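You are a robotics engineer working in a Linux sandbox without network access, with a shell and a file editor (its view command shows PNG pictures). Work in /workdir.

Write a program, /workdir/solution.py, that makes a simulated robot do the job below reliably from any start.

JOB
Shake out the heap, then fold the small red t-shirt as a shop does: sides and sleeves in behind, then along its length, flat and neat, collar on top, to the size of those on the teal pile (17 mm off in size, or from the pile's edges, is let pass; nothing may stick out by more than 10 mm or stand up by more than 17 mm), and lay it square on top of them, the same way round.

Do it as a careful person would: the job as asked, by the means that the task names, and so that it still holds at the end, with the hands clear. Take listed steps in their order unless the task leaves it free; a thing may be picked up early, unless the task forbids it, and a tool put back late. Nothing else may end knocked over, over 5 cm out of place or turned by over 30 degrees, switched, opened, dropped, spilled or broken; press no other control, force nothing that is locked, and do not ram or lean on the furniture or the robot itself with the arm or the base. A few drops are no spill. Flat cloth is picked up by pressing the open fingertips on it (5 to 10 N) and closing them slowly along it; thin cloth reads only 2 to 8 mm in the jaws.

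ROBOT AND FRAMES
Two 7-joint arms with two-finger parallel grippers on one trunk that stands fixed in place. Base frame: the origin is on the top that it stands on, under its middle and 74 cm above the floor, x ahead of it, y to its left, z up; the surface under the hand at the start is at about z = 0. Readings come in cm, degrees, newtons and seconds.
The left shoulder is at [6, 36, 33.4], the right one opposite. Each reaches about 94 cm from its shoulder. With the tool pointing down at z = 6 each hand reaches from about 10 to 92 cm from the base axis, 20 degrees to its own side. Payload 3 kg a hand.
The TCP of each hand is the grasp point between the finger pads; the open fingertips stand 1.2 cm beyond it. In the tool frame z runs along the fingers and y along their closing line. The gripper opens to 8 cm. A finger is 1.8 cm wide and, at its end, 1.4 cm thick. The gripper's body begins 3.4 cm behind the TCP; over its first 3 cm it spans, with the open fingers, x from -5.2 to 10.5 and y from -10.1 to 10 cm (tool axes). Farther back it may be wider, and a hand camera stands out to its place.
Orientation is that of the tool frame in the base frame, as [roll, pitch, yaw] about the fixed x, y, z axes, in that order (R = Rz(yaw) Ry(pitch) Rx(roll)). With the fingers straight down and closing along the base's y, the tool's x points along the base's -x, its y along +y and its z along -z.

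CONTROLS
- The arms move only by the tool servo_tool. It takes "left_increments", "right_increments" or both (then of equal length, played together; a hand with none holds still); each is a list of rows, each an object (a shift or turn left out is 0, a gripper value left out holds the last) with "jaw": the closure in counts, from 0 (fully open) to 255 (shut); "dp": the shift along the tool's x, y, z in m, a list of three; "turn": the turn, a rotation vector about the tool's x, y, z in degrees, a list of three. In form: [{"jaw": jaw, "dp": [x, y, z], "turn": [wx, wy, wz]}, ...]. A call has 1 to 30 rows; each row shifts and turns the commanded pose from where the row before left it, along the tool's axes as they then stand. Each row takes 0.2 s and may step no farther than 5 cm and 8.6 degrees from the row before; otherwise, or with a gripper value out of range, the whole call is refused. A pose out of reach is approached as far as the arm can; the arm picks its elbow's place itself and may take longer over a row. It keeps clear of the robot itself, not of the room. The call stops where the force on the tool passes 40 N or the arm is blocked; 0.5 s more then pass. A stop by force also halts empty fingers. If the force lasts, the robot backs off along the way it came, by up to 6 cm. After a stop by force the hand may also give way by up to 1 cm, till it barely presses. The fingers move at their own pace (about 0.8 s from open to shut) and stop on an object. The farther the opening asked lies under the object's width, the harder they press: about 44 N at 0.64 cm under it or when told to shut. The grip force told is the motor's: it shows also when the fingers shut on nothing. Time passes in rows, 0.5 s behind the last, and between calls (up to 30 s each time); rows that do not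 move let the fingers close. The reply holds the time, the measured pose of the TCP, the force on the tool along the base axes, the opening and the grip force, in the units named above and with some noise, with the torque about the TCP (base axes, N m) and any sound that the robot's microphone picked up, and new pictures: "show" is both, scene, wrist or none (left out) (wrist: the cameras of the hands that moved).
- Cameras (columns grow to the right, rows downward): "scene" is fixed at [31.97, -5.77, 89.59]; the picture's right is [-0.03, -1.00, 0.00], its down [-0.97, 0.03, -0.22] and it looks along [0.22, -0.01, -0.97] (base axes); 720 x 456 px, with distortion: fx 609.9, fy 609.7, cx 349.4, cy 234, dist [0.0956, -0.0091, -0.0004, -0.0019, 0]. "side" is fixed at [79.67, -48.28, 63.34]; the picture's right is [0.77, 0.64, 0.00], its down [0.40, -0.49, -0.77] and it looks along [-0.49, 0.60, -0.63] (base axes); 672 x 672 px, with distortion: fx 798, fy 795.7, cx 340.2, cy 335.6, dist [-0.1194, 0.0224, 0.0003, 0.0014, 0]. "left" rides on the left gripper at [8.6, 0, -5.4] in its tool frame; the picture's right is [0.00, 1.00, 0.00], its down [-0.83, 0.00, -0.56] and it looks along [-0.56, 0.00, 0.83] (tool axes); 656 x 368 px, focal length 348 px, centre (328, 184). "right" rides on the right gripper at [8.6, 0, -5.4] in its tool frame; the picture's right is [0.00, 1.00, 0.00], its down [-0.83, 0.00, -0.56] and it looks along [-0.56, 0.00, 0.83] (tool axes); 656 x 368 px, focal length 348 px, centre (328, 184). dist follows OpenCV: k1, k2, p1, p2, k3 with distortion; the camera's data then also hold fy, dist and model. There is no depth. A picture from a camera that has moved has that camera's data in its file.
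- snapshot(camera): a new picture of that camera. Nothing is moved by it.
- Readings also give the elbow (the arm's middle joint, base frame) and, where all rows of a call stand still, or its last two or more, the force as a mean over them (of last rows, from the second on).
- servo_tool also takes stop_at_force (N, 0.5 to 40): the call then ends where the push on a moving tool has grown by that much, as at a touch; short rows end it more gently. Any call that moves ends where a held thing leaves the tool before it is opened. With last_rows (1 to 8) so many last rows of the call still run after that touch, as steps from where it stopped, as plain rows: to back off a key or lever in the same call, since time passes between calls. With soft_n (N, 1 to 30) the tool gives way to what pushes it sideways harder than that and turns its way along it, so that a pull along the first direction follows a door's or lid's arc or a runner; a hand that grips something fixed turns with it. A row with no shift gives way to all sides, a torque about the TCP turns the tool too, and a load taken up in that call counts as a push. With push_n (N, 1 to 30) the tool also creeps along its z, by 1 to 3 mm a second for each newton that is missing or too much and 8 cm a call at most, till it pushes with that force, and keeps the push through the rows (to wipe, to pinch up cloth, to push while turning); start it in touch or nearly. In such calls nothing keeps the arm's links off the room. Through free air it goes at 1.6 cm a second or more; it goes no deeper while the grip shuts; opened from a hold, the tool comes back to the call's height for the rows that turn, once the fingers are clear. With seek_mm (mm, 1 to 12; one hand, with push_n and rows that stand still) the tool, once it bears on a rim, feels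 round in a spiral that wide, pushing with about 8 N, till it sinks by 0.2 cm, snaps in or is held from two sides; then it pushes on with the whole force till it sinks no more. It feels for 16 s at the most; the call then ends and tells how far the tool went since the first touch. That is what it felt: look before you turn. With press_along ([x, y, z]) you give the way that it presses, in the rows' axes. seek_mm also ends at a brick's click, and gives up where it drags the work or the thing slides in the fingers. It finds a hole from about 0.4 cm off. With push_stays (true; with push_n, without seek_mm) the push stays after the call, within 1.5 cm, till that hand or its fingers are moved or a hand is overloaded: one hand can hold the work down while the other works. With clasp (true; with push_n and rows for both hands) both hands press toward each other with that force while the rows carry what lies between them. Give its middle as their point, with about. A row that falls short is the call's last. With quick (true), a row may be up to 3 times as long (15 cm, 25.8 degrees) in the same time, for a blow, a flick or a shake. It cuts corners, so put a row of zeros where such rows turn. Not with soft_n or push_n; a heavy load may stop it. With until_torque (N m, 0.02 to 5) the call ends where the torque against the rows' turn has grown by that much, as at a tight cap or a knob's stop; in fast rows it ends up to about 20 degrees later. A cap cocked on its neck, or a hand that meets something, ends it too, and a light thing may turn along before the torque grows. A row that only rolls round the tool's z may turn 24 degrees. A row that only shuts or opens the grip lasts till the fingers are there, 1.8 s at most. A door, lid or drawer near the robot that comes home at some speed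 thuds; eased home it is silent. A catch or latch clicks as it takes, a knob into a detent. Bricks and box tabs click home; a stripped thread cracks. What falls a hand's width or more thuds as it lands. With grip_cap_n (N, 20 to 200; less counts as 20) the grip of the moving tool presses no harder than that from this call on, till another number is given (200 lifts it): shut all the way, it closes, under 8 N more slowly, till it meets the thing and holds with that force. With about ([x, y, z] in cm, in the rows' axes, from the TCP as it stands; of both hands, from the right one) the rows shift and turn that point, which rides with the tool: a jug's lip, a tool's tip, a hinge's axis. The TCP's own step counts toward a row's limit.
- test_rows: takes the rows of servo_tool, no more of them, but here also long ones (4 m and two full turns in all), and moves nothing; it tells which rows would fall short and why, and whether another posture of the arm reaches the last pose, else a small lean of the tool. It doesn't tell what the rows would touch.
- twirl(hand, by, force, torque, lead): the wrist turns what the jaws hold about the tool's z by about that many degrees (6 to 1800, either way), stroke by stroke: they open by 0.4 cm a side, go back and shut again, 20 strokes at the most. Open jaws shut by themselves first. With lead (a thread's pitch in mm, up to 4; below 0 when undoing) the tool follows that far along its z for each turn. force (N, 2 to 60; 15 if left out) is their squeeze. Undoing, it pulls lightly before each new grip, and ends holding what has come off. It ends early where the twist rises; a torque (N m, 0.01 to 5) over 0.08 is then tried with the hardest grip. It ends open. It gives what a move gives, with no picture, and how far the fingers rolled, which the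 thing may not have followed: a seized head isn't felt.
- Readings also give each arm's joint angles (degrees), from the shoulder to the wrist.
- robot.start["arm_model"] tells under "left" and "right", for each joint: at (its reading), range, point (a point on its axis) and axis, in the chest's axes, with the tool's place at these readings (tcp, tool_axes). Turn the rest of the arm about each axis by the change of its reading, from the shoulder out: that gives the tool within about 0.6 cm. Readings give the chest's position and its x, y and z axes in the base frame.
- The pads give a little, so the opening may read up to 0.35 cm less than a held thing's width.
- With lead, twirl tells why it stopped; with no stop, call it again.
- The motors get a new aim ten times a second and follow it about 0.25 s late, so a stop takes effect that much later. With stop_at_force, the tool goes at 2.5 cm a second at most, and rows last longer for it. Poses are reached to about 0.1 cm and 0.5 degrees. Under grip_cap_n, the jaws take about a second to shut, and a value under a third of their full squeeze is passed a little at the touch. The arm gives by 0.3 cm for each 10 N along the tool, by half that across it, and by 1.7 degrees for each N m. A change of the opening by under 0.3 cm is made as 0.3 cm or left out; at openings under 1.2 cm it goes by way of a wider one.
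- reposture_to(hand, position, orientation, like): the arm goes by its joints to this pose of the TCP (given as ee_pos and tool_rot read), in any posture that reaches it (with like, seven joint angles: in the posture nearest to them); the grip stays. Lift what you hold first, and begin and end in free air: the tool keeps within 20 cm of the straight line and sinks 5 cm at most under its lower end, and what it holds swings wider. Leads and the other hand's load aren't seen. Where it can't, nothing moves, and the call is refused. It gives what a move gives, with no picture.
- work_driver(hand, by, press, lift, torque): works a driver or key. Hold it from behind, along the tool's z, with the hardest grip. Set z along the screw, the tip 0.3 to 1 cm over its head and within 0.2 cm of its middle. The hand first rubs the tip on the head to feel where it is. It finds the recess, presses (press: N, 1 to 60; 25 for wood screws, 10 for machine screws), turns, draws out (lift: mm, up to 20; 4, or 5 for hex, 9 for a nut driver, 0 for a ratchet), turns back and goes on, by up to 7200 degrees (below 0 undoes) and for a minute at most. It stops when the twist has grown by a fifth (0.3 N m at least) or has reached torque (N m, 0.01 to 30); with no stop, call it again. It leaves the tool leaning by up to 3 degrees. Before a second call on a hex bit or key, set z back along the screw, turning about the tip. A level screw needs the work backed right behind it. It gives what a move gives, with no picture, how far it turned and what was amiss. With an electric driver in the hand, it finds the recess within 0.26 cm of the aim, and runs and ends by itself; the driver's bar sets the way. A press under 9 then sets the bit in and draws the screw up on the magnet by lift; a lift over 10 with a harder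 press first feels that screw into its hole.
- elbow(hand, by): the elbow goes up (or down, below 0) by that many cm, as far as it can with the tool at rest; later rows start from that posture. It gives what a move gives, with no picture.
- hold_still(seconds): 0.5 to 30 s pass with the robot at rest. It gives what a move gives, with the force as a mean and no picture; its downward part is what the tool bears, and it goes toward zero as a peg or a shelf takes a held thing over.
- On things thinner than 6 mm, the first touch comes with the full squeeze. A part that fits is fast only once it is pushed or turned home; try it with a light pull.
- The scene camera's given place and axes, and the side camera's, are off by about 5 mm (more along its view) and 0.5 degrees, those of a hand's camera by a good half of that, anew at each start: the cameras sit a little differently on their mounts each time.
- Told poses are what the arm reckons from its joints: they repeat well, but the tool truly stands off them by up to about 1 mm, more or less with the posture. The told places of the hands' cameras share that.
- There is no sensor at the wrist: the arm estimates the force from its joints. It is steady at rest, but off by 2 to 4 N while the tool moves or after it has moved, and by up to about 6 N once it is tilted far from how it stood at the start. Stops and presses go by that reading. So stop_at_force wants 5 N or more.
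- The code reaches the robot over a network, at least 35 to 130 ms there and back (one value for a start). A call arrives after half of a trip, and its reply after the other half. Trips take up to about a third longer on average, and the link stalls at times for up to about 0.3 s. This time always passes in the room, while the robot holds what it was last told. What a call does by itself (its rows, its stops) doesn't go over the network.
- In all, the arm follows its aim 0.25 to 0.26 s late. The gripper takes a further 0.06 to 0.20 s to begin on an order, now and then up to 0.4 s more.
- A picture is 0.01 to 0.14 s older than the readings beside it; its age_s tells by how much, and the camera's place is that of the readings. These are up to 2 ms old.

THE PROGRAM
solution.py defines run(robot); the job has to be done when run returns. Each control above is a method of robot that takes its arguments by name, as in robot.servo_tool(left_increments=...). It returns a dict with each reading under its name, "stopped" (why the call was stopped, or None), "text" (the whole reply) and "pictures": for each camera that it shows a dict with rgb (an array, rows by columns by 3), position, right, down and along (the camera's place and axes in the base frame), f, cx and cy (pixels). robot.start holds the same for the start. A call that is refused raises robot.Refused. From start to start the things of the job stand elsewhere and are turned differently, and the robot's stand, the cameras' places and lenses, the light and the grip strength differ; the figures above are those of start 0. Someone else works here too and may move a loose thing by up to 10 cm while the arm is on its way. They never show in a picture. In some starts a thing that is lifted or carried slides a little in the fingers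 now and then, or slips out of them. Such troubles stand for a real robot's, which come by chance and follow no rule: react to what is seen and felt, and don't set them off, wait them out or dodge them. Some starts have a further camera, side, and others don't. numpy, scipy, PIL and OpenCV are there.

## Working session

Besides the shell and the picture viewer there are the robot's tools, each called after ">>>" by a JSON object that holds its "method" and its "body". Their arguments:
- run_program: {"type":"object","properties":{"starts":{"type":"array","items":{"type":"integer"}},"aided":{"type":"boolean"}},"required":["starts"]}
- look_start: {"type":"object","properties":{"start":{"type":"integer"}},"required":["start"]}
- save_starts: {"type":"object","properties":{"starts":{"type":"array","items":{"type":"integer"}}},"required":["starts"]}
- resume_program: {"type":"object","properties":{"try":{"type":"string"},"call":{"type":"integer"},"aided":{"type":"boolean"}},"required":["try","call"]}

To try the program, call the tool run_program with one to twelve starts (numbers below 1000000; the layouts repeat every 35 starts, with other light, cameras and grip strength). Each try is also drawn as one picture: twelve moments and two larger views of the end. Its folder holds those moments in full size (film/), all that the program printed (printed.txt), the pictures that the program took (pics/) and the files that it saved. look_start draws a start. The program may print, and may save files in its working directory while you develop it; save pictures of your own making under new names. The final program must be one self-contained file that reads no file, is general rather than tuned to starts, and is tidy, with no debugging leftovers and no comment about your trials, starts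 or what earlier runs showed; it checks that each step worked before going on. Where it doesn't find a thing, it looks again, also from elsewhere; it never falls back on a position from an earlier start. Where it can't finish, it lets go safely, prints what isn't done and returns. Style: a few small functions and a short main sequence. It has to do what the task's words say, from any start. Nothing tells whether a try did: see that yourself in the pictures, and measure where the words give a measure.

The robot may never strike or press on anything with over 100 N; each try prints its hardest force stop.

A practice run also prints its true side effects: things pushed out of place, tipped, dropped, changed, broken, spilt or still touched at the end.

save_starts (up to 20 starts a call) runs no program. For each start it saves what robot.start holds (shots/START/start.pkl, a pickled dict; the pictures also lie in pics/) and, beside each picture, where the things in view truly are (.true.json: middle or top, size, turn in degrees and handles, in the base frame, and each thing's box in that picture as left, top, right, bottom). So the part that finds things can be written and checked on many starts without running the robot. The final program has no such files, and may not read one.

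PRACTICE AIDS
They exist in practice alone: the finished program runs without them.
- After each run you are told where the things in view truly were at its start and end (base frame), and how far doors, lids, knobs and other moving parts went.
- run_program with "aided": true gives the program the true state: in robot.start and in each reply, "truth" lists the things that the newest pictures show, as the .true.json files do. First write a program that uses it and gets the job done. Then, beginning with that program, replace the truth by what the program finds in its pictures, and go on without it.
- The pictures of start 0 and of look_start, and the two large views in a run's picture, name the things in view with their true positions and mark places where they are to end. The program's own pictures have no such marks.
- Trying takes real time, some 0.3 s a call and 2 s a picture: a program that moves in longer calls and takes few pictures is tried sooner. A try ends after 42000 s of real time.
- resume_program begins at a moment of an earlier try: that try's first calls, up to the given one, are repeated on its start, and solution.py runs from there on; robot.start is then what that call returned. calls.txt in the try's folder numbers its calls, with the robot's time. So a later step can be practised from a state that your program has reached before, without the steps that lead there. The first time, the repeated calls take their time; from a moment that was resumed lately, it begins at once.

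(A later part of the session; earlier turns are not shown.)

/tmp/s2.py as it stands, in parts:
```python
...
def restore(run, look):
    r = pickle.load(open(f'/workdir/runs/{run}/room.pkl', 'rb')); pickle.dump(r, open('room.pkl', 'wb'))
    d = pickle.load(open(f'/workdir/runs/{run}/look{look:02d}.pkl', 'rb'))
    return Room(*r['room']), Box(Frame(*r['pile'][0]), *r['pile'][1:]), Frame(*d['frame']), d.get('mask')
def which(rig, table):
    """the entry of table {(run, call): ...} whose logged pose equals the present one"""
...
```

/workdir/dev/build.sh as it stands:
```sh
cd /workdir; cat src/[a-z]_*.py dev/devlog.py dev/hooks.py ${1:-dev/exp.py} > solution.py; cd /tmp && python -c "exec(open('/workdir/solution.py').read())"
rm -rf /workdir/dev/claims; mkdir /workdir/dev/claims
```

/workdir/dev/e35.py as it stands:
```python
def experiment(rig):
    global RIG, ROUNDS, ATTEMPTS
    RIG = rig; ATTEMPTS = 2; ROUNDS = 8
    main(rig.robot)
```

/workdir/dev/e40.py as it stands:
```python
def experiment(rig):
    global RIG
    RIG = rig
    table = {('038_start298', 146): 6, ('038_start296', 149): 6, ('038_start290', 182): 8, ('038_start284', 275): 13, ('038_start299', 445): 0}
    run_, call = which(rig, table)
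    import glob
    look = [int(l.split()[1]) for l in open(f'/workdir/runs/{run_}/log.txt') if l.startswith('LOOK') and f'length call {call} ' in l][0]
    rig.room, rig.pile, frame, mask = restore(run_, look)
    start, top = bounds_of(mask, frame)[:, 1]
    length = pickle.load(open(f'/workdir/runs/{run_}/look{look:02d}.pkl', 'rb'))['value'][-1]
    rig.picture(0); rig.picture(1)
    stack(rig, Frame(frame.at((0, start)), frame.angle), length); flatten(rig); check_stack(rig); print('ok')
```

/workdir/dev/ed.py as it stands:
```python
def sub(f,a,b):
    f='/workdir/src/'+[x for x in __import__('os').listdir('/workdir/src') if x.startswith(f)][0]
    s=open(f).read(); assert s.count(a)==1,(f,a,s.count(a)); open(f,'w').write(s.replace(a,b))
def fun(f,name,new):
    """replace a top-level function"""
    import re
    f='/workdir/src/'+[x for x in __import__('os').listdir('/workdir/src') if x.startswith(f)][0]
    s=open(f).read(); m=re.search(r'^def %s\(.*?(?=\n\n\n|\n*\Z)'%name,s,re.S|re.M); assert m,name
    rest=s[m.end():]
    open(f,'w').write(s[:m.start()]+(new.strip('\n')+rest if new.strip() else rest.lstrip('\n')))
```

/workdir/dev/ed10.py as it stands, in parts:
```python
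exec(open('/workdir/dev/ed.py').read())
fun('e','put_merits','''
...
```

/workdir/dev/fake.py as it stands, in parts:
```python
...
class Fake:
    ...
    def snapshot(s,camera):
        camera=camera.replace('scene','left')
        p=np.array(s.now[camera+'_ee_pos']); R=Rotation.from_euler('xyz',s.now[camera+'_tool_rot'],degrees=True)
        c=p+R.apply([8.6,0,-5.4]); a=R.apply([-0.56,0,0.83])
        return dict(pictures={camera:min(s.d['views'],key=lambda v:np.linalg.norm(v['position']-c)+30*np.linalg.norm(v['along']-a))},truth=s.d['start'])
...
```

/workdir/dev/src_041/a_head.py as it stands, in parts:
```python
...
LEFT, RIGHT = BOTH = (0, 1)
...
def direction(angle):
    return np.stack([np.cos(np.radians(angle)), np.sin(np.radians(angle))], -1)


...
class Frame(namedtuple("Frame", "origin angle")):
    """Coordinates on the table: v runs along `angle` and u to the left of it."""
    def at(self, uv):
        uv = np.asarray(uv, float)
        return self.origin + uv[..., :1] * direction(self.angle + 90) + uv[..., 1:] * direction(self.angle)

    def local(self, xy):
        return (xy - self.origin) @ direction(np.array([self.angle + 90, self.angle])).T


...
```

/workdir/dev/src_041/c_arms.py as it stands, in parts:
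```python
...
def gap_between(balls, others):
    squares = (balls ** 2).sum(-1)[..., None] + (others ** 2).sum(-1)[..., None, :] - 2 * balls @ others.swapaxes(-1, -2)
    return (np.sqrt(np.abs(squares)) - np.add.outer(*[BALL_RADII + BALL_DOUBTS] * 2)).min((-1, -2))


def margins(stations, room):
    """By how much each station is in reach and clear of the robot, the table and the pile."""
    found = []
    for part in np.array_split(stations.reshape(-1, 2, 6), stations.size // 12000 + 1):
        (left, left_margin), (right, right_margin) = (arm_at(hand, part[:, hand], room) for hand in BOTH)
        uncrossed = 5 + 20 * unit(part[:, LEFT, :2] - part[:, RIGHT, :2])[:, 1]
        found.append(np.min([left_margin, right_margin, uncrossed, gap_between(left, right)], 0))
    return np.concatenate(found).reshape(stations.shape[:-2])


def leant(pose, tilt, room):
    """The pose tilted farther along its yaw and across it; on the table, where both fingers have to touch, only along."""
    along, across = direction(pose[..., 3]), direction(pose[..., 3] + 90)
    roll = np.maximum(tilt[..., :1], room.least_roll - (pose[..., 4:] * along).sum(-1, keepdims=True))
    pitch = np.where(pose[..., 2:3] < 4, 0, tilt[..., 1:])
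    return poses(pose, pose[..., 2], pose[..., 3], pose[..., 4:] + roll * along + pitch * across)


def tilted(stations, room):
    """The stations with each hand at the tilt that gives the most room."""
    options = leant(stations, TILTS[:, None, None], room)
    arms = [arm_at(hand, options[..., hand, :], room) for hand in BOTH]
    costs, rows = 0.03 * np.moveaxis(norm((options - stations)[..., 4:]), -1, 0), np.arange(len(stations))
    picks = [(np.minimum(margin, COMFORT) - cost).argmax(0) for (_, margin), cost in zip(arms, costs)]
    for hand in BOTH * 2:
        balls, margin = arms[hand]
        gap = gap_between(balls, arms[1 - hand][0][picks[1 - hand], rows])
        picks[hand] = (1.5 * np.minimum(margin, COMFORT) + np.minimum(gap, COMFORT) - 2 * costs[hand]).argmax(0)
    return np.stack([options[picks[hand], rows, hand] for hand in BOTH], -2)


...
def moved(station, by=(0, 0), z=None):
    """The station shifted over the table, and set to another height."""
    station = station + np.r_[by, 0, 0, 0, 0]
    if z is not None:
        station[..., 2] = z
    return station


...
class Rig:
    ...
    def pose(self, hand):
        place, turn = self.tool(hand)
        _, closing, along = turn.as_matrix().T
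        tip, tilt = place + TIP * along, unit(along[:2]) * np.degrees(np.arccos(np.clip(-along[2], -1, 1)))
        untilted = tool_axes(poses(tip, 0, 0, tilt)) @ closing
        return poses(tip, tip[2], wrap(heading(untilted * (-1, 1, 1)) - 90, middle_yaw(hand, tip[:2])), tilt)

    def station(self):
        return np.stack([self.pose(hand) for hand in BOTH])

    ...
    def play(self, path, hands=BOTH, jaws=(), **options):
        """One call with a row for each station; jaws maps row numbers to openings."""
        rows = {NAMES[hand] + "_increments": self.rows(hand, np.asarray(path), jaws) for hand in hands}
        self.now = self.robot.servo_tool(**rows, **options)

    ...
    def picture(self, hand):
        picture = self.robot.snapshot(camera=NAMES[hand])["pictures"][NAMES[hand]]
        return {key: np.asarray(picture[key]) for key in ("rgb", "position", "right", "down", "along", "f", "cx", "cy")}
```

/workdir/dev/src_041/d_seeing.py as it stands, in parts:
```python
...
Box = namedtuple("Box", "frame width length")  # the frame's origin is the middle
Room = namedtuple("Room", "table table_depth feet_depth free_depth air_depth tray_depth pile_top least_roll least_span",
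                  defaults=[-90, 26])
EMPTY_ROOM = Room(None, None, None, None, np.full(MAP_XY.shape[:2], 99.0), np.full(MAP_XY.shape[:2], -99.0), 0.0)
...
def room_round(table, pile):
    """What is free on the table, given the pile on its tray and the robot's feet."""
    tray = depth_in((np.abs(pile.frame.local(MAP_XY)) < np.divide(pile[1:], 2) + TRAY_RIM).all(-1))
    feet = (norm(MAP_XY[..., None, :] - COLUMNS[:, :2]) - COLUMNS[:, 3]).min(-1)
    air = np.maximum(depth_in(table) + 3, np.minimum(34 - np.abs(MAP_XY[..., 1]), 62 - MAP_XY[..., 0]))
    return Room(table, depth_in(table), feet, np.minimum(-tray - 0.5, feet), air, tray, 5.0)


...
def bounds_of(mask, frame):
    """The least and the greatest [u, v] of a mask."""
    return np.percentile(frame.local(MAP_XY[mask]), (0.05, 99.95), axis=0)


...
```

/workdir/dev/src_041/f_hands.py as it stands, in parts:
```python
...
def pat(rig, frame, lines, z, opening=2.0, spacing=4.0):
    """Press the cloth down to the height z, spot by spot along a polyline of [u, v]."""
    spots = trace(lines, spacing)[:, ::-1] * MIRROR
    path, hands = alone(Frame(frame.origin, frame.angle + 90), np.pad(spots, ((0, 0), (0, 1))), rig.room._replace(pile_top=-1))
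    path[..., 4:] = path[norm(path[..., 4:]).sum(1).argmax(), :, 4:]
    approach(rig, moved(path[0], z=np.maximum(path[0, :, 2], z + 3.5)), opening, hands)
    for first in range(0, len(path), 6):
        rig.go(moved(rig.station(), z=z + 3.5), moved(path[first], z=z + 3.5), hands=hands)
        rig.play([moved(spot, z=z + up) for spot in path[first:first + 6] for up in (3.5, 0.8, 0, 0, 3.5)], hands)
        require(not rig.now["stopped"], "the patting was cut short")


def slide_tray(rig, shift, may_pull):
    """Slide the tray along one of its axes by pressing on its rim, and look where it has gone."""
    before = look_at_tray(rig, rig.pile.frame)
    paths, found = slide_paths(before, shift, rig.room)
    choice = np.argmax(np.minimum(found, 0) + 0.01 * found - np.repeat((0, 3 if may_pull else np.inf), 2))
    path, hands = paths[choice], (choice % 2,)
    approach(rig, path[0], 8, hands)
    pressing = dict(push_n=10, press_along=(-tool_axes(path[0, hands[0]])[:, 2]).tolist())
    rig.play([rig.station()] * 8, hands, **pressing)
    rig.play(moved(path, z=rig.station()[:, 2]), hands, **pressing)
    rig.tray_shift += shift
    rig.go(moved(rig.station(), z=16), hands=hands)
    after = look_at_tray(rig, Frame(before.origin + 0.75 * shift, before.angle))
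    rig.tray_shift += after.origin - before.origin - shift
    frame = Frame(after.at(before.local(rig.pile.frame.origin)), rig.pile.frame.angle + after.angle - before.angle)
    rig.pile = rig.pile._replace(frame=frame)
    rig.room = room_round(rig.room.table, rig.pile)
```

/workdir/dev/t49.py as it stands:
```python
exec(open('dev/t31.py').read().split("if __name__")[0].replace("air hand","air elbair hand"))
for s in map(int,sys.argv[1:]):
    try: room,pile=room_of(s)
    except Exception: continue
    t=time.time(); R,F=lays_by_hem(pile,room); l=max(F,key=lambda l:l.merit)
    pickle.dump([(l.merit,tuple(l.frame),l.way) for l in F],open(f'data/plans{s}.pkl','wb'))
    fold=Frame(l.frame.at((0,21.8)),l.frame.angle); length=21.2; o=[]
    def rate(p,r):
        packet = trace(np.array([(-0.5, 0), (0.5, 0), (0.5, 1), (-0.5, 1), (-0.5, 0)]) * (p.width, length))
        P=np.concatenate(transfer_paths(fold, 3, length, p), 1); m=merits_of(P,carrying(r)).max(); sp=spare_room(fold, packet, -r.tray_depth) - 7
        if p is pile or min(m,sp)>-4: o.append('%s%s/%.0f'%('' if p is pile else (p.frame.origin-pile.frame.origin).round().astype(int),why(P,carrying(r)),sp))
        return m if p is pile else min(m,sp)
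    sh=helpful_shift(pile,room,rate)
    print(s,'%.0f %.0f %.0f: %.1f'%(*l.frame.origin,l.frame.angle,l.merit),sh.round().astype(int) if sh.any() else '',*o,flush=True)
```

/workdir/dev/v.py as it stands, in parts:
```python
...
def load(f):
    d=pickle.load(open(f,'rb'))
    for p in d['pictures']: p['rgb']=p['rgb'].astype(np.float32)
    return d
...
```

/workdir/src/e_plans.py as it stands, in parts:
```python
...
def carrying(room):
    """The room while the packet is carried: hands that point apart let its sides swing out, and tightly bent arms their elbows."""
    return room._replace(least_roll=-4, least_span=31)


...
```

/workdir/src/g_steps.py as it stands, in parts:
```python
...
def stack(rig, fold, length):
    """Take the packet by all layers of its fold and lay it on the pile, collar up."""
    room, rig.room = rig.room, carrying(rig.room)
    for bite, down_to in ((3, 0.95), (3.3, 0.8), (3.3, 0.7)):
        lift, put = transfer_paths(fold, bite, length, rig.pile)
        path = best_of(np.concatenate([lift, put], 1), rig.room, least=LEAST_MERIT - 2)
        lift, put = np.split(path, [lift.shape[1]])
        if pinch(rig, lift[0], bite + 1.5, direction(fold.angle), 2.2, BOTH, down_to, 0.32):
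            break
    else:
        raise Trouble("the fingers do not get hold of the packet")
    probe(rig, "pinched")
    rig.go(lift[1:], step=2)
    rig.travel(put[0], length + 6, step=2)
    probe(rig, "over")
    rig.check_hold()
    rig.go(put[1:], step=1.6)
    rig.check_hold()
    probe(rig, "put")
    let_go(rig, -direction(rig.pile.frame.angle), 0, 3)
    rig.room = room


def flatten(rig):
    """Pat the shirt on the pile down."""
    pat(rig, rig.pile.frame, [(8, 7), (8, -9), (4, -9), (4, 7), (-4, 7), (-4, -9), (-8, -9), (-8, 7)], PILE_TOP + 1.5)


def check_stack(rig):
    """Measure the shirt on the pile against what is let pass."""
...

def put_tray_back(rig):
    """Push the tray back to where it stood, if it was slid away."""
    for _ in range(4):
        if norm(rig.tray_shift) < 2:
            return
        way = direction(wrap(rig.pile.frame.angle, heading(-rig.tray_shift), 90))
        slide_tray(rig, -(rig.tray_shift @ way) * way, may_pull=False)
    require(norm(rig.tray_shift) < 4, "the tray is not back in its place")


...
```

>>> {"method": "run_program", "body": {"starts": [290,296,298,299,309,284], "aided": true}}

```text
start 290: the program ran to its end; ended at 1046 s after 552 calls; force stops 0; side effects: none; picture: runs/042_start290/film.png
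truly, at the start (base frame, cm): small red t-shirt middle [59.2, -4.3, 3.1], its own corners (two of the hem, then the upper outer ends) [[60.4, -1.2, 0.8], [58.2, -2.7, 0.1], [48.9, -3.1, 0.1], [68.5, -8.9, 0.2]], the middle of its top edge [57.6, -8.8, 0.2], 22% lying open; folded teal t-shirt middle [26.2, 22.0, 3.6], turned 124.0 degrees; folded teal t-shirt middle [25.5, 21.4, 1.5], turned 122.0 degrees; t-shirt tray middle [26.1, 21.4, 0.5], turned 123.0 degrees
truly, at the end (base frame, cm): small red t-shirt middle [60.9, -25.6, 0.6], its own corners (two of the hem, then the upper outer ends) [[39.3, -40.0, 0.7], [38.8, -22.3, 1.1], [69.9, -26.1, 2.3], [71.0, -39.9, 0.1]], the middle of its top edge [80.4, -21.4, 0.2], 72% lying open; folded teal t-shirt middle [26.6, 22.1, 3.6], turned 125.0 degrees
Setback: the shirt is not of the pile's size
Setback: the arms have no room for the next move
Not done: the red shirt does not lie neatly folded on the pile.

start 296: the program ran to its end; ended at 760 s after 379 calls; force stops 1, the hardest at 40 N; side effects: none; picture: runs/042_start296/film.png
truly, at the start (base frame, cm): small red t-shirt middle [61.8, -2.4, 3.1], its own corners (two of the hem, then the upper outer ends) [[62.7, 0.9, 0.8], [60.7, -0.8, 0.1], [51.4, -2.3, 0.1], [71.6, -5.8, 0.2]], the middle of its top edge [60.8, -7.0, 0.2], 21% lying open; folded teal t-shirt middle [31.4, 15.9, 3.6], turned 131.0 degrees; folded teal t-shirt middle [30.5, 15.4, 1.5], turned 128.0 degrees; t-shirt tray middle [31.3, 15.2, 0.5], turned 130.0 degrees
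truly, at the end (base frame, cm): small red t-shirt middle [58.8, -23.3, 2.3], its own corners (two of the hem, then the upper outer ends) [[65.7, -29.2, 0.2], [52.2, -33.4, 0.1], [59.9, -35.6, 0.4], [68.2, -18.4, 1.2]], the middle of its top edge [59.3, -25.1, 6.4], 27% lying open; folded teal t-shirt middle [31.6, 16.5, 3.6], turned 130.0 degrees; folded teal t-shirt middle [30.7, 15.9, 1.5], turned 128.0 degrees
Setback: the shirt is not square on the pile
Setback: the cloth slipped out of the fingers
Not done: the red shirt does not lie neatly folded on the pile.

start 298: the program ran to its end; ended at 976 s after 567 calls; force stops 1, the hardest at 56 N; side effects: none; picture: runs/042_start298/film.png
truly, at the start (base frame, cm): small red t-shirt middle [55.4, -9.1, 3.1], its own corners (two of the hem, then the upper outer ends) [[57.1, -6.1, 0.8], [54.7, -7.3, 0.1], [45.4, -6.3, 0.1], [64.0, -14.9, 0.2]], the middle of its top edge [53.2, -13.2, 0.2], 21% lying open; folded teal t-shirt middle [34.6, 17.3, 3.6], turned 142.0 degrees; folded teal t-shirt middle [34.3, 16.0, 1.5], turned 139.0 degrees; t-shirt tray middle [34.7, 16.6, 0.5], turned 141.0 degrees
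truly, at the end (base frame, cm): small red t-shirt middle [42.1, -36.0, 0.5], its own corners (two of the hem, then the upper outer ends) [[21.8, -15.1, 0.7], [53.0, -16.7, 0.2], [59.3, -50.8, 0.8], [52.1, -31.1, 0.1]], the middle of its top edge [42.3, -55.4, 0.2], 64% lying open; folded teal t-shirt middle [34.8, 17.2, 3.6], turned 142.0 degrees
Setback: row 1 steps farther than a row can; nothing moved
Setback: the shirt does not come to lie flat
Not done: the red shirt does not lie neatly folded on the pile.

start 299: the program ran to its end; ended at 705 s after 386 calls; force stops 0; side effects: none; picture: runs/042_start299/film.png
truly, at the start (base frame, cm): small red t-shirt middle [52.1, -36.8, 3.1], its own corners (two of the hem, then the upper outer ends) [[55.3, -35.8, 0.8], [52.8, -35.0, 0.1], [46.8, -27.8, 0.1], [54.2, -46.9, 0.2]], the middle of its top edge [47.6, -38.2, 0.2], 22% lying open; folded teal t-shirt middle [55.6, 0.2, 3.6], turned 72.0 degrees; folded teal t-shirt middle [54.7, 0.7, 1.5], turned 69.0 degrees; t-shirt tray middle [54.9, -0.1, 0.5], turned 71.0 degrees
truly, at the end (base frame, cm): small red t-shirt middle [56.4, 0.5, 6.0], its own corners (two of the hem, then the upper outer ends) [[46.7, 1.1, 5.0], [50.5, 4.4, 5.0], [50.5, -2.8, 6.8], [51.4, 5.8, 5.5]], the middle of its top edge [45.6, 6.3, 4.8], 28% lying open; folded teal t-shirt middle [55.8, 0.3, 3.6], turned 72.0 degrees; folded teal t-shirt middle [54.9, 0.8, 1.5], turned 70.0 degrees; t-shirt tray middle [55.1, 0.0, 0.5], turned 71.0 degrees
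The red shirt lies folded on the pile.

start 309: the program ran to its end; ended at 669 s after 356 calls; force stops 0; side effects: none; picture: runs/042_start309/film.png
truly, at the start (base frame, cm): small red t-shirt middle [52.5, 1.4, 3.1], its own corners (two of the hem, then the upper outer ends) [[55.8, 2.3, 0.8], [53.2, 3.2, 0.1], [47.3, 10.4, 0.1], [54.6, -8.8, 0.2]], the middle of its top edge [48.0, 0.0, 0.2], 22% lying open; folded teal t-shirt middle [45.9, 43.0, 3.6], turned 108.0 degrees; folded teal t-shirt middle [44.9, 41.7, 1.5], turned 106.0 degrees; t-shirt tray middle [45.5, 42.4, 0.5], turned 107.0 degrees
truly, at the end (base frame, cm): small red t-shirt middle [47.2, 42.9, 5.9], its own corners (two of the hem, then the upper outer ends) [[40.4, 35.2, 4.8], [35.5, 45.4, 5.2], [44.3, 42.0, 5.8], [47.0, 38.2, 6.7]], the middle of its top edge [36.4, 39.4, 4.8], 27% lying open; folded teal t-shirt middle [46.2, 42.9, 3.6], turned 108.0 degrees; folded teal t-shirt middle [45.2, 41.5, 1.5], turned 105.0 degrees; t-shirt tray middle [45.8, 42.3, 0.5], turned 107.0 degrees
The red shirt lies folded on the pile.

start 284: the program ran to its end; ended at 766 s after 436 calls; force stops 0; side effects: none; picture: runs/042_start284/film.png
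truly, at the start (base frame, cm): small red t-shirt middle [49.7, 8.1, 3.1], its own corners (two of the hem, then the upper outer ends) [[50.2, 11.5, 0.8], [48.4, 9.5, 0.1], [39.4, 7.0, 0.1], [59.8, 5.9, 0.2]], the middle of its top edge [49.2, 3.4, 0.2], 21% lying open; folded teal t-shirt middle [25.8, 16.4, 3.6], turned 167.0 degrees; folded teal t-shirt middle [26.2, 15.1, 1.5], turned 165.0 degrees; t-shirt tray middle [26.1, 15.8, 0.5], turned 166.0 degrees
truly, at the end (base frame, cm): small red t-shirt middle [25.5, 17.9, 5.7], its own corners (two of the hem, then the upper outer ends) [[31.7, 5.5, 4.5], [13.5, 13.8, 3.5], [24.5, 11.3, 5.4], [21.5, 14.7, 5.2]], the middle of its top edge [22.4, 6.0, 4.3], 32% lying open
Setback: the shirt does not come to lie flat
Setback: the shirt is not square on the pile
Not done: the red shirt does not lie neatly folded on the pile.
```

```bash
cd /workdir; python dev/n.py 042 | cut -c1-260
```

```text
284 P[-0.13[00]] S9.0 S1.2 S1.3 H70:0>1F(58,4,-99) f7.5/13/13/38.3 S0.6 S1.8 S1.9 S0.7 H193:1>0>0(33,-33,36) f0.9/22/22/43.4 dn S0.9 H237:0>1>0(60,0,-95) f0.3/21/20/42.6 UP !!266 the shirt does not come to lie flat
   P[-0.57[00]] S0.4 H285:0>1F(58,2,-102) f0.5/24/24/43.1 dn side334 side354 LEN376 18.8x21.6 P[-0.37[00]] 
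   PILE434 [[22.25 23.93] [20.75 23.15] [-3.19 -1.25 0.49 0.19] [1.18 0.17 0.33 0.62] 1.2] top 7.9
   !!434 the shirt is not square on the pile
290 P[0.23[00]] S9.0 S1.1 H62:1>0F(33,-17,-1) f0.7/23/20/43.5 dn side113 side131 LEN157 18.8x21.5 P[-15.77[12.05-17.2]] MOVED 179 [ 12.1 -17.3] 0.0 P[1.46[00]] 
   PILE234 [[21.59 23.4] [20.45 22.05] [-1.38 0.48 1.12 1.07] [0.84 0.45 0.29 0.9] 1] top 7.8
   !!234 the shirt is not of the pile's size
   P[-9.31[-3.915.8]] MOVED 299 [-3.7 5.5] 0.0 P[-4.19[00]] S9.0 S1.7 S2.0 S0.7 H433:0>1>1(71,-14,-142) f0.5/20/24/42.9 UP S0.6 H477:1>0F(37,-24,4) f0.7/20/21/43.1 dn side530 !!530 the arms have no room for the next m
   MOVED 545 [-8.1 11.8] 0.0
296 P[-0.65[00]] S9.0 S0.8 H59:1>0F(34,-21,2) f0.5/20/20/43.2 dn side110 side128 LEN150 18.0x21.5 P[-15.64[9.46-10.32]] MOVED 166 [ 9.5 -10.3] -1.0 P[1.23[00]] 
   PILE220 [[22.68 23.78] [21 22.25] [-1.98 0.5 1.46 1.62] [1.29 0.24 0.39 1.29] 0.9] top 7.6
   !!220 the shirt is not square on the pile
   P[-8.95[5.364.5]] MOVED 286 [5.4 4.4] 0.0 P[-4[00]] S9.0 !!335 the cloth slipped out of the fingers
   MOVED 355 [-9.3 10.9] 0.0 MOVED 373 [-5.4 -4.4] 0.0
298 P[-0.94[00]] S9.0 S1.0 H58:1>0F(34,-21,2) f0.7/24/20/43.5 dn side109 side127 LEN154 18.6x21.1 P[-9.62[5.55-4.26]] MOVED 171 [ 5.5 -4.1] 0.0 P[-0.48[00]] !!225 row 1 steps farther than a row can; 
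   P[-2.78[00]] S9.0 S1.7 S1.2 H362:1>0F(34,-23,4) f1.1/24/20/42.4 UP S0.9 H405:0>1F(63,-5,-103) S0.8 H430:0>1F(63,-5,-103) f0.5/19/17/43.3 dn S0.5 S1.5 S2.5 !!543 the shirt does not come to lie flat
   MOVED 560 [-5.3 4. ] 0.0
299 P[-15.31[6.6619.91]] MOVED 32 [ 6.7 19.9] 0.0 P[-2.02[00]] S9.0 S2.4 S0.8 H131:1>0F(37,-32,73) f1.3/23/18/42.4 S0.6 H174:0>1>1(54,5,-108) f0.2/20/24/42.7 UP S0.5 H216:1>0F(37,-32,73) f0.3/24/20/42.8 dn side270 side290 LEN312 17.1x20.7 P[0.19[00]] 
   PILE365 [[19.11 22.81] [18.25 22] [-1.21 0.09 -0.91 0.53] [0.76 0.26 0.11 0.56] 0.8] top 8.0
   MOVED 376 [ -6.4 -19.8] 0.0 
   PILE386 [[19.12 22.8] [18.15 21.95] [-1.26 0.18 -0.96 0.6] [0.76 0.35 0.21 0.5] 0.8] top 8.0
309 P[2.19[00]] S9.0 S2.0 S1.9 S0.7 H131:0>1>1(52,-22,120) f0.5/20/21/42.9 UP S0.6 H175:1>0F(23,0,-23) f0.3/20/19/42.5 dn side224 side242 LEN264 17.9x21.0 P[-4.75[2.34-6.6]] MOVED 280 [ 2.2 -6.4] 0.0 P[0.69[00]] 
   PILE333 [[18.99 22.64] [18.3 21.9] [-0.24 -0.13 -0.07 -0] [0.6 0.12 0.1 0.62] 1.2] top 8.1
   MOVED 345 [-1.9 6.3] 0.0 
   PILE356 [[19 22.67] [18.2 21.95] [-0.23 -0.19 -0.06 -0.02] [0.45 0.08 0.35 0.63] 0.8] top 8.1
```

```bash
cd /workdir && for s in 284 290 296 298 299 309; do echo == $s; grep -E "NOTE (pinched|over|put)" runs/042_start$s/log.txt | cut -c1-220; done; cat dev/l.sh; cat dev/t45.py; python dev/t45.py 036 037 038 042
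```

```text
== 284
NOTE pinched 392 z [1.73 1.81] tilt [14 14] [[1.7 -17.7 1] [-1.8 -17.6 0.4] [4.6 -9.4 1.2] [-5.6 -9.5 1.7] [0.2 -18.4 0.3]]
NOTE over 402 z [29.73 29.71] tilt [37 11] [[5.7 0.5 9.3] [-9.7 -2 10.3] [0.4 0 14] [-5 -2 15.8] [-0.5 2.1 8.6]]
NOTE put 407 z [7.41 7.53] tilt [32 31] [[7.6 17.6 4.5] [-11.8 13.6 3.8] [-0.6 13.7 6.1] [-4.1 11.1 5.2] [-1.6 19.1 4.6]]
== 290
NOTE pinched 198 z [1.59 1.75] tilt [14 14] [[-1.4 17.5 0.4] [1.9 16.1 1.4] [-4.1 9.6 1.1] [2.8 10.4 1] [-0.8 18.3 0.2]]
NOTE over 204 z [29.7 29.53] tilt [0 0] [[-6 2.2 9.9] [6.2 2.4 11.6] [-1.9 -0.8 14.9] [1.3 1.1 13.4] [0.6 -2.2 8.1]]
NOTE put 208 z [7.41 7.42] tilt [32 0] [[-7.1 -15.8 5.7] [6.8 -14.3 5.9] [-1.4 -15.3 6.3] [0.9 -15.3 5.1] [0 -21 4.4]]
== 296
NOTE pinched 184 z [1.79 1.65] tilt [10 14] [[-0.7 17.2 0.9] [1.8 17.1 0.4] [1.6 7.5 1.5] [3.1 12 1.2] [0 18.6 0.2]]
NOTE over 190 z [29.49 29.44] tilt [10 0] [[-9.2 0.5 9.5] [7.6 1.3 10] [3.3 0.7 15.9] [0.3 0.2 12.3] [-0.4 -3.4 7.8]]
NOTE put 194 z [7.46 7.37] tilt [32 0] [[-11.9 -15.7 2.2] [10.3 -16.4 4.6] [3.3 -13.8 6.2] [0.6 -14.7 6.2] [-1.3 -20.7 4.1]]
== 298
NOTE pinched 191 z [1.61 1.63] tilt [14 10] [[-1.5 18.6 0.2] [4.2 16.1 0.6] [-4.5 8.2 1.3] [3.1 10.2 1.2] [-0.3 17.1 0.2]]
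NOTE over 197 z [29.08 29.05] tilt [27 0] [[-5.4 1.4 9.1] [6.7 0 10.8] [-0.7 -0.9 14.6] [1.5 0.9 15.5] [-0.4 -1.6 9.4]]
NOTE put 201 z [7.44 7.47] tilt [27 19] [[-6.5 -15.2 5.5] [7 -14.9 6.3] [-1.6 -12.7 5.3] [-0.5 -11.8 5.2] [-2.8 -18.3 4.8]]
== 299
NOTE pinched 327 z [1.58 1.83] tilt [14 14] [[0.2 17.4 0.4] [6.4 16.4 0.6] [-6 8.4 1.3] [4.2 10.5 1] [0.9 17.2 0.2]]
NOTE over 334 z [28.79 28.93] tilt [32 0] [[-1.7 0.6 9] [2 0.8 10.5] [-5.2 -1.9 16.6] [3.1 0.6 12.8] [1.7 -2.3 8.3]]
NOTE put 339 z [7.49 7.56] tilt [20 10] [[-1.7 -17.1 5] [2.7 -14.3 5.1] [-4.3 -12.3 7.5] [4 -13.3 6.1] [3.1 -19.5 4.8]]
== 309
NOTE pinched 297 z [1.58 1.68] tilt [14 5] [[-0.8 17.8 0.4] [3.9 17 0.4] [-0.6 6.7 2.4] [-3.1 7.5 1.8] [0.1 17.5 0.2]]
NOTE over 303 z [28.94 28.85] tilt [45 1] [[-5 1.1 8.7] [3.8 -0.1 9.2] [-0.8 0.5 18.7] [-4.5 -0.3 17.5] [0.9 -3.1 9.1]]
NOTE put 307 z [7.47 7.51] tilt [0 32] [[-4.6 -15.8 5.1] [6.2 -17.2 5.8] [-0 -10.2 6] [-4.1 -8.8 7.4] [0.6 -17.9 4.9]]
#!/bin/sh
# l.sh RUN start from to [J]
awk -v a=$3 -v b=$4 '/^#/{n=substr($1,2)+0; if(n>=a&&n<=b)print}' /workdir/runs/$1_start$2/log.txt | sed -e 's/real [0-9]* //; s/, /,/g; s/\.0\([],]\)/\1/g; s/-0\([],]\)/0\1/g; s/None //; s/\[\] //' -e "s/\['hand','position','orientation','like'\] 0 //" | sed "s/ F\[[^]]*\]//g; s/clk [0-9.]* //" | if [ -z "$5" ]; then sed 's/ J .*//'; else cat; fi
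import re,glob,sys,numpy as np
np.set_printoptions(precision=1,suppress=True,linewidth=200)
for f in sorted(sum([glob.glob(f'/workdir/runs/{r}_start*/log.txt') for r in sys.argv[1:]],[])):
    on=False; last=None
    for l in open(f):
        if l.startswith('#'):
            p=np.array([eval(x) for x in re.findall(r' [lr] (\[[^\]]*\])',l)]); g=[float(x) for x in re.findall(r' g(-?[\d.]+)',l)]
            y=np.radians(p[:,3]); last=np.r_[p[:,4]*np.cos(y)+p[:,5]*np.sin(y),g]
            if on: A.append(last)
        elif l.startswith('NOTE pinched'): on=True; A=[last]; U=[]
        if re.match('NOTE (pinched|over|put)',l):
            x=np.array([float(v) for v in re.findall(r'-?\d+\.?\d*',l.split('[[')[1])]).reshape(5,3); U.append(x[:2,0])
        if l.startswith('NOTE put'): on=False; A=np.array(A); d=A[:,:2]-A[0,:2]; out='%s a0 %3.0f %3.0f dL %3.0f %3.0f dR %3.0f %3.0f end %3.0f %3.0f g %.2f %.2f u'%(f[14:17]+'/'+f[23:26],*A[0,:2],d[:,0].min(),d[:,0].max(),d[:,1].min(),d[:,1].max(),*d[-1],*A[-1,2:])+' '.join(str(u.round().astype(int)) for u in U)
        if l.startswith('NOTE pile') and 'out' in dir() and out:
            x=[float(v) for v in re.findall(r'-?\d+\.?\d*',l.split('[[')[1])]; print(out,'W %.1f L %.1f du %.1f'%(x[0],x[1],(x[4]+x[6])/2)); out=None
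036/247 a0  14  -0 dL  -4  18 dR   0  14 end  -4  14 g 0.68 0.62 u[-1  5] [-5  2] [-5  4] W 20.0 L 23.6 du -0.1
036/249 a0  14  14 dL  -0  30 dR -40   0 end  22 -40 g 0.18 0.66 u[ 1 -2] [10 -7] [  9 -10] W 23.4 L 24.7 du -0.4
036/251 a0  14   5 dL   0  18 dR  -5   0 end  18  -5 g 0.71 0.80 u[-2  3] [-4  4] [-4  4] W 19.7 L 23.5 du 0.1
036/257 a0  14  14 dL -14  12 dR -14  22 end -14  22 g 0.49 0.35 u[0 2] [-5  4] [-4  4] W 19.4 L 23.3 du 0.1
036/260 a0  14   0 dL   0  31 dR  -1  14 end   7  14 g 0.80 0.70 u[-2  2] [-5  4] [-5  4] W 18.6 L 22.4 du 0.8
036/260 a0  14   0 dL   0  31 dR  -1  14 end   7  14 g 0.68 0.78 u[-2  1] [-5  3] [-5  2] W 19.4 L 23.8 du 0.7
036/274 a0  14  14 dL -14  22 dR -14  22 end -14  22 g 0.65 0.72 u[-1  0] [-5  3] [-5  4] W 19.4 L 22.7 du 0.5
036/278 a0  14   5 dL   0  18 dR  -5   0 end  18  -5 g 0.78 0.78 u[-1  2] [-6  4] [-6  3] W 19.4 L 23.5 du 1.0
038/284 a0  14  14 dL  -0  30 dR -29   0 end  22 -29 g 0.69 0.57 u[ 0 -3] [ 2 -7] [  2 -10] W 19.4 L 22.6 du -1.6
038/284 a0  14  14 dL  -0  31 dR -28   0 end  22 -28 g 0.73 0.73 u[ 0 -4] [ 4 -9] [ 4 -9] W 19.3 L 23.4 du -1.1
038/290 a0  14  14 dL -44  18 dR -14  27 end -14  -8 g 0.68 0.27 u[-2  2] [-10  12] [-11  12] W 23.1 L 23.2 du -0.4
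038/290 a0  14  10 dL -47  18 dR  -9  34 end -14  -4 g 0.72 0.65 u[-1  4] [-2 10] [-4  9] W 21.8 L 23.5 du -0.8
038/300 a0  10   0 dL   0  22 dR  -1   0 end  22  -0 g 0.67 0.70 u[-2  3] [-5  2] [-7  2] W 19.1 L 22.5 du 0.1
038/307 a0  14  14 dL -14  22 dR -14  12 end -14  12 g 0.72 0.42 u[0 6] [-6  3] [-5  2] W 18.8 L 22.2 du 0.2
038/310 a0  14   5 dL   0   6 dR  -5   5 end   6   5 g 0.67 0.39 u[-1  4] [-3  5] [-4  5] W 20.5 L 23.7 du 0.0
038/313 a0  14   5 dL   0  18 dR  -5   0 end  18  -5 g 0.80 0.56 u[-1  3] [-5  6] [-6  5] W 19.7 L 23.6 du 0.8
042/284 a0  14  14 dL   0  31 dR -18   0 end  18 -18 g 0.34 0.34 u[ 2 -2] [  6 -10] [  8 -12] W 22.2 L 23.9 du -1.4
042/290 a0  14  14 dL -14  18 dR -14   0 end  -5 -14 g 0.72 0.34 u[-1  2] [-6  6] [-7  7] W 21.6 L 23.4 du -0.1
042/296 a0  10  14 dL  -5  22 dR -14   0 end  -0 -14 g 0.67 0.39 u[-1  2] [-9  8] [-12  10] W 22.7 L 23.8 du -0.3
042/299 a0  14  14 dL  -4  12 dR -14   0 end   6  -4 g 0.61 0.45 u[0 6] [-2  2] [-2  3] W 19.1 L 22.8 du -1.1
042/309 a0  14   5 dL -14  23 dR  -6  21 end -14  21 g 0.65 0.71 u[-1  4] [-5  4] [-5  6] W 19.0 L 22.6 du -0.2
```

```bash
cd /workdir && sh dev/l.sh 042 290 186 212; echo; sh dev/l.sh 042 298 205 228
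```

```text
#186 l [55.5,-7.4,17.2,-90.2,-0.2,-14.2] g8.02 r [40.6,-56,32,45.2,-0.1,0] g2.39 repos
#187 l [55.5,-7.5,17.1,-90.4,-0.2,-14.2] g8.02 r [55.5,-28.5,17.2,90,0.1,13.9] g2.39 repos
#189 l [55.6,-11.4,7.2,-90,0.2,-13.7] g4.48 r [55.5,-24.2,7.1,89.5,0.1,13.9] g4.48 3 servo
#191 l [55.6,-11.5,2.2,-90.5,0.1,-13.7] g4.48 r [55.5,-24.3,2.2,89.8,-0.1,13.9] g4.48 6 servo
#192 l [55.6,-11.7,1.1,-90.5,0.3,-13.7] g4.48 r [55.5,-24.1,1.2,89.9,0.1,13.9] g4.48 ['push_n'] 7 servo
#193 l [55.7,-11.9,1,-90.4,0.1,-13.8] g4.48 r [55.5,-24.1,1,89.8,0.4,13.9] g4.48 ['push_n'] 4 servo
#194 l [55.7,-11.9,1,-90.4,0.2,-13.8] g4.48 r [55.5,-24.1,1,89.8,0.4,13.9] g4.48 ['push_n'] 6 servo
#195 l [57.8,-12,1,-90.4,0,-14.1] g0.8 r [57.7,-24,1.1,89.9,0,13.9] g0.68 10 servo
#196 l [57.8,-11.8,1.6,-90.3,-0.2,-14] g0.76 r [57.7,-24,1.7,89.8,-0.1,13.9] g0.38 1 servo
#200 l [68.9,-12.1,27.5,-90.1,0.1,-31.6] g0.76 r [68.9,-23.9,27.5,89.9,-0.2,0.2] g0.34 15 servo
#202 l [24.2,2.5,29.7,-55.1,0,-0.5] g0.72 r [31.1,-7.2,29.5,124.6,0,0.1] g0.34 25 servo
#206 l [41.9,14.8,7.4,-55,-19.4,-25.1] g0.72 r [48.6,5,7.4,125.1,0.3,-0.3] g0.34 22 servo
#209 l [43.1,15.6,15.4,-54.9,-19.3,-25.1] g3.04 r [49.9,5.8,15.4,125,0.4,-0.2] g3.0 9 servo
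#210 l [43.1,15.6,15.4,-54.9,-19.4,-25.2] g3.04 r [40.7,-55.9,32,45.1,0,0] g3.0 repos
#211 l [37.1,-5.6,24.2,-54.9,0.1,-0.1] g3.04 r [40.7,-56,32,45.1,0,0] g3.0 repos

#206 l [45.4,29,32,-45.1,-0.2,19.8] g3.07 r [42.5,2.8,14.2,143.1,-0.2,-0.4] g2.06 3 servo
#208 l [45.4,29,32,-45.1,-0.2,19.8] g3.07 r [42.4,2.8,9.2,143.1,-0.2,0.3] g2.06 6 servo
#210 l [45.4,29,32,-45.2,-0.3,19.8] g3.07 r [42.5,2.8,9.2,142.6,0.3,0.3] g2.06 1 servo
#211 l [45.4,29,32,-45.2,-0.3,19.8] g3.07 r [49,17.8,9.1,142.7,-0.1,-0.2] g2.06 30 servo
#213 l [45.4,29,32,-45.2,-0.3,19.8] g3.07 r [46.6,14.9,9.4,143.3,0.2,0.1] g2.06 1 servo
#214 l [45.4,29,32,-45.2,-0.3,19.8] g3.07 r [33,10.1,9.2,142.7,-0.1,-0.1] g2.06 30 servo
#216 l [45.4,29,32,-45.1,-0.2,19.8] g3.07 r [35.4,13.2,9.2,142.6,-0.2,-0.2] g2.06 1 servo
#217 l [45.4,29,32,-45.2,-0.3,19.8] g3.07 r [36.9,15.4,9.2,143.1,-0.1,0.2] g2.06 30 servo
#224 l [45.4,29,32,-45.1,-0.2,19.8] g3.07 r [34.6,18.8,9.2,142.7,-3,8.5] g2.06 2 servo
#227 l [46.3,25.3,31.9,-45,-14.1,6.1] g3.07 r [35.6,15,17.9,142.7,-3.1,8.5] g2.06 3 servo
#228 l [46.3,25.2,32,-45,-14.1,6.1] g3.07 r [47,-22,44,89.9,0,0.1] g2.06 repos
```

```bash
cd /workdir && cat > dev/ed11.py <<'E'
exec(open('/workdir/dev/ed.py').read())
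sub('c','''def margins(stations, room):''','''def roll_of(pose):
    """How far the fingers point ahead, which for facing hands is toward each other."""
    return (pose[..., 4:] * direction(pose[..., 3])).sum(-1)


def toe_in(pose, other, room):
    """The margin by which two lifted hands point toward each other as much as their load needs."""
    return np.where(pose[..., 2] < 4, np.inf, (roll_of(pose) + roll_of(other) - room.least_toe) / 4)


def margins(stations, room):''')
sub('c','''uncrossed, gap_between(left, right)], 0))''','''uncrossed, gap_between(left, right),
                             toe_in(part[:, LEFT], part[:, RIGHT], room)], 0))''')
sub('c','''room.least_roll - (pose[..., 4:] * along).sum(-1, keepdims=True))''','''room.least_roll - roll_of(pose)[..., None])''')
sub('c','''        gap = gap_between(balls, arms[1 - hand][0][picks[1 - hand], rows])
''','''        gap = np.minimum(gap_between(balls, arms[1 - hand][0][picks[1 - hand], rows]),
                         toe_in(options[..., hand, :], options[picks[1 - hand], rows, 1 - hand], room))
''')
sub('d','''pile_top least_roll least_span",
                  defaults=[-90, 26])''','''pile_top least_roll least_toe least_span",
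                  defaults=[-90, -180, 26])''')
sub('e','least_roll=-4, least_span=31','least_roll=-4, least_toe=24, least_span=31')
sub('f','''        rig.play([moved(spot, z=z + up) for spot''','''        path[..., 3:] = rig.station()[:, 3:]
        rig.play([moved(spot, z=z + up) for spot''')
sub('f','''    rig.play(moved(path, z=rig.station()[:, 2]), hands, **pressing)''','''    rig.play(rig.station() + path - path[0], hands, **pressing)''')
sub('g','''    check_stack(rig)
    if rig.tray_shift.any():
        put_tray_back(rig)
        check_stack(rig)''','''    put_tray_back(rig)
    check_stack(rig)''')
E
python dev/ed11.py; cat dev/e40.py; sh dev/build.sh dev/e35.py;  (python dev/t49.py 10 12 16 3 > /tmp/a.txt & python dev/t49.py 18 27 29 4 > /tmp/b.txt; wait; cat /tmp/a.txt /tmp/b.txt); for s in 284 290 296 298; do grep -E "^LOOK|NOTE plan" runs/042_start$s/log.txt | cut -c1-40 | grep -A4 length | tr '\n' ';'; echo; done
```

```text
def experiment(rig):
    global RIG
    RIG = rig
    table = {('038_start298', 146): 6, ('038_start296', 149): 6, ('038_start290', 182): 8, ('038_start284', 275): 13, ('038_start299', 445): 0}
    run_, call = which(rig, table)
    import glob
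    look = [int(l.split()[1]) for l in open(f'/workdir/runs/{run_}/log.txt') if l.startswith('LOOK') and f'length call {call} ' in l][0]
    rig.room, rig.pile, frame, mask = restore(run_, look)
    start, top = bounds_of(mask, frame)[:, 1]
    length = pickle.load(open(f'/workdir/runs/{run_}/look{look:02d}.pkl', 'rb'))['value'][-1]
    rig.picture(0); rig.picture(1)
    stack(rig, Frame(frame.at((0, start)), frame.angle), length); flatten(rig); check_stack(rig); print('ok')
10 31 -15 -6: 0.4 [ 12 -17] -15.7(w1 k0 gap)/21 [  8 -12]-2.1(w0 k5 Lnear)/7 [ 12 -17]0.9(w0 k7 gap)/-0
12 23 1 -25: 2.1 [ 2 -7] -4.3(w0 k8 Rfar)/17 [ 2 -7]1.0(w0 k8 Rfar)/10
16 34 -20 1: -0.6 [  9 -11] -15.7(w1 k0 gap)/16 [ 5 -5]-1.6(w0 k6 Lnear)/8 [  9 -11]0.9(w0 k7 gap)/1
3 33 24 -79: -0.0  -3.1(w0 k8 Rfar)/26
18 35 -22 4: -1.2 [ 6 -4] -8.7(w0 k6 Lnear)/15 [ 6 -4]0.5(w0 k6 Lnear)/7
27 35 24 -80: 0.6 [  6 -20] -7.5(w0 k8 Rfar)/25 [ 2 -7]-2.0(w0 k8 Rfar)/18 [  4 -13]-1.4(w0 k4 Lnear)/11 [  6 -20]-0.2(w0 k0 gap)/4
29 24 2 -26: 2.1 [ 2 -7] -4.5(w0 k8 Rfar)/20 [ 2 -7]-0.1(w0 k5 Lnear)/13
4 59 3 -102: -0.1  -0.5(w1 k0 gap)/12
LOOK 18 length call 376 {'name': 'small ;NOTE plan 381 [-0.37 [0 0]] top ;LOOK 19 pile call 434 {'name': 'small re;
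LOOK 6 length call 157 {'name': 'small r;NOTE plan 163 [-15.77 [12.05 -17.2]] top;LOOK 7 tray call 171 {'name': 'small red;LOOK 8 tray call 185 {'name': 'small red;NOTE plan 185 [1.46 [0 0]] top ;
LOOK 6 length call 150 {'name': 'small r;NOTE plan 155 [-15.64 [9.46 -10.32]] top;LOOK 7 tray call 159 {'name': 'small red;LOOK 8 tray call 172 {'name': 'small red;NOTE plan 172 [1.23 [0 0]] top ;
LOOK 6 length call 154 {'name': 'small r;NOTE plan 159 [-9.62 [5.55 -4.26]] top ;LOOK 7 tray call 163 {'name': 'small red;LOOK 8 tray call 178 {'name': 'small red;NOTE plan 178 [-0.48 [0 0]] top ;
```

```bash
cd /workdir && cat > dev/ed12.py <<'E'
exec(open('/workdir/dev/ed.py').read())
sub('g','for bite, down_to in ((3, 0.95), (3.3, 0.8), (3.3, 0.7)):','for bite, down_to, least in ((3, 0.95, 0.5), (3.4, 0.8, 0.5), (3.4, 0.7, 0.3)):')
sub('g','down_to, 0.32)','down_to, least)')
E
python dev/ed12.py; cat > dev/e43.py <<'E'
def experiment(rig):
    global RIG
    RIG = rig
    table = {('042_start298', 178): (6, 8), ('042_start296', 172): (6, 8), ('042_start290', 185): (6, 8), ('042_start284', 381): (18, None)}
    run_, call = key = which(rig, table); look, tray = table[key]
    rig.room, rig.pile, frame, mask = restore(run_, look)
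    L = lambda k: pickle.load(open(f'/workdir/runs/{run_}/look{k:02d}.pkl', 'rb'))
    if tray:
        before, after = Frame(*L(tray - 1)['frame']), Frame(*L(tray)['frame']); rig.tray_shift = after.origin - before.origin
        rig.pile = rig.pile._replace(frame=Frame(after.at(before.local(rig.pile.frame.origin)), rig.pile.frame.angle + after.angle - before.angle))
        rig.room = room_round(rig.room.table, rig.pile)
    start, top = bounds_of(mask, frame)[:, 1]
    rig.picture(0); rig.picture(1); rig.robot.snapshot(camera='scene')
    stack(rig, Frame(frame.at((0, start)), frame.angle), L(look)['value'][-1]); flatten(rig); put_tray_back(rig); check_stack(rig); print('ok')
E
sh dev/build.sh dev/e43.py
```

```text
(no output)
```

>>> {"method": "resume_program", "body": {"try": "042_start296", "call": 172, "aided": true}}

```text
start 296: the program ran to its end; ended at 330 s after 3 calls; force stops 1, the hardest at 40 N; side effects: tee tray was pushed out of place; picture: runs/043_start296/film.png
truly, at the start (base frame, cm): small red t-shirt middle [61.8, -2.4, 3.1], its own corners (two of the hem, then the upper outer ends) [[62.7, 0.9, 0.8], [60.7, -0.8, 0.1], [51.4, -2.3, 0.1], [71.6, -5.8, 0.2]], the middle of its top edge [60.8, -7.0, 0.2], 21% lying open; folded teal t-shirt middle [31.4, 15.9, 3.6], turned 131.0 degrees; folded teal t-shirt middle [30.5, 15.4, 1.5], turned 128.0 degrees; t-shirt tray middle [31.3, 15.2, 0.5], turned 130.0 degrees
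truly, at the end (base frame, cm): small red t-shirt middle [65.5, -18.6, 1.4], its own corners (two of the hem, then the upper outer ends) [[75.0, -19.0, 1.0], [75.2, -17.0, 0.4], [65.3, -17.1, 1.6], [69.8, -15.6, 1.2]], the middle of its top edge [76.6, -18.4, 0.2], 26% lying open; folded teal t-shirt middle [40.9, 5.6, 3.6], turned 130.0 degrees; folded teal t-shirt middle [40.0, 5.0, 1.5], turned 128.0 degrees
TROUBLE 3 the arms have no room for the next move
```

>>> {"method": "resume_program", "body": {"try": "042_start290", "call": 185, "aided": true}}

```text
start 290: the program ran to its end; ended at 353 s after 3 calls; force stops 0; side effects: tee tray was pushed out of place; picture: runs/044_start290/film.png
truly, at the start (base frame, cm): small red t-shirt middle [59.2, -4.3, 3.1], its own corners (two of the hem, then the upper outer ends) [[60.4, -1.2, 0.8], [58.2, -2.7, 0.1], [48.9, -3.1, 0.1], [68.5, -8.9, 0.2]], the middle of its top edge [57.6, -8.8, 0.2], 22% lying open; folded teal t-shirt middle [26.2, 22.0, 3.6], turned 124.0 degrees; folded teal t-shirt middle [25.5, 21.4, 1.5], turned 122.0 degrees; t-shirt tray middle [26.1, 21.4, 0.5], turned 123.0 degrees
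truly, at the end (base frame, cm): small red t-shirt middle [64.6, -18.0, 1.4], its own corners (two of the hem, then the upper outer ends) [[75.0, -19.3, 0.4], [73.6, -16.2, 1.4], [66.9, -22.0, 1.1], [67.9, -15.2, 1.0]], the middle of its top edge [75.7, -18.9, 0.2], 27% lying open; folded teal t-shirt middle [38.3, 4.7, 3.6], turned 124.0 degrees; folded teal t-shirt middle [37.7, 4.1, 1.5], turned 122.0 degrees
TROUBLE 3 the arms have no room for the next move
```

```bash
cd /workdir; python dev/t45.py 043 044; sh dev/l.sh 043 296 1 45
```

```text
(no output)
```

```bash
cd /workdir && python - <<'E'
s=open('dev/e43.py').read()
s=s.replace("""        rig.pile = rig.pile._replace(frame=Frame(after.at(before.local(rig.pile.frame.origin)), rig.pile.frame.angle + after.angle - before.angle))
""","""        rig.pile = rig.pile._replace(frame=Frame(*L(tray + 1)['frame'])) if '298' not in run_ else rig.pile
""")
open('dev/e43.py','w').write(s)
E
grep -E "^LOOK (8|9) " runs/042_start29[06]/log.txt | cut -c1-70; grep -n "least_toe" src/*.py | cut -c1-120; grep -n "down_to, least" src/g*; sh dev/build.sh dev/e43.py
```

```text
runs/042_start290/log.txt:LOOK 8 tray call 185 {'name': 'small red t-s
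runs/042_start290/log.txt:LOOK 9 pile call 234 {'name': 'small red t-s
runs/042_start296/log.txt:LOOK 8 tray call 172 {'name': 'small red t-s
runs/042_start296/log.txt:LOOK 9 pile call 220 {'name': 'small red t-s
src/c_arms.py:108:    return np.where(pose[..., 2] < 4, np.inf, (roll_of(pose) + roll_of(other) - room.least_toe) / 4)
src/d_seeing.py:6:Room = namedtuple("Room", "table table_depth feet_depth free_depth air_depth tray_depth pile_top least
src/e_plans.py:90:    return room._replace(least_roll=-4, least_toe=24, least_span=31)
195:    for bite, down_to, least in ((3, 0.95, 0.5), (3.4, 0.8, 0.5), (3.4, 0.7, 0.3)):
199:        if pinch(rig, lift[0], bite + 1.5, direction(fold.angle), 2.2, BOTH, down_to, least):
```

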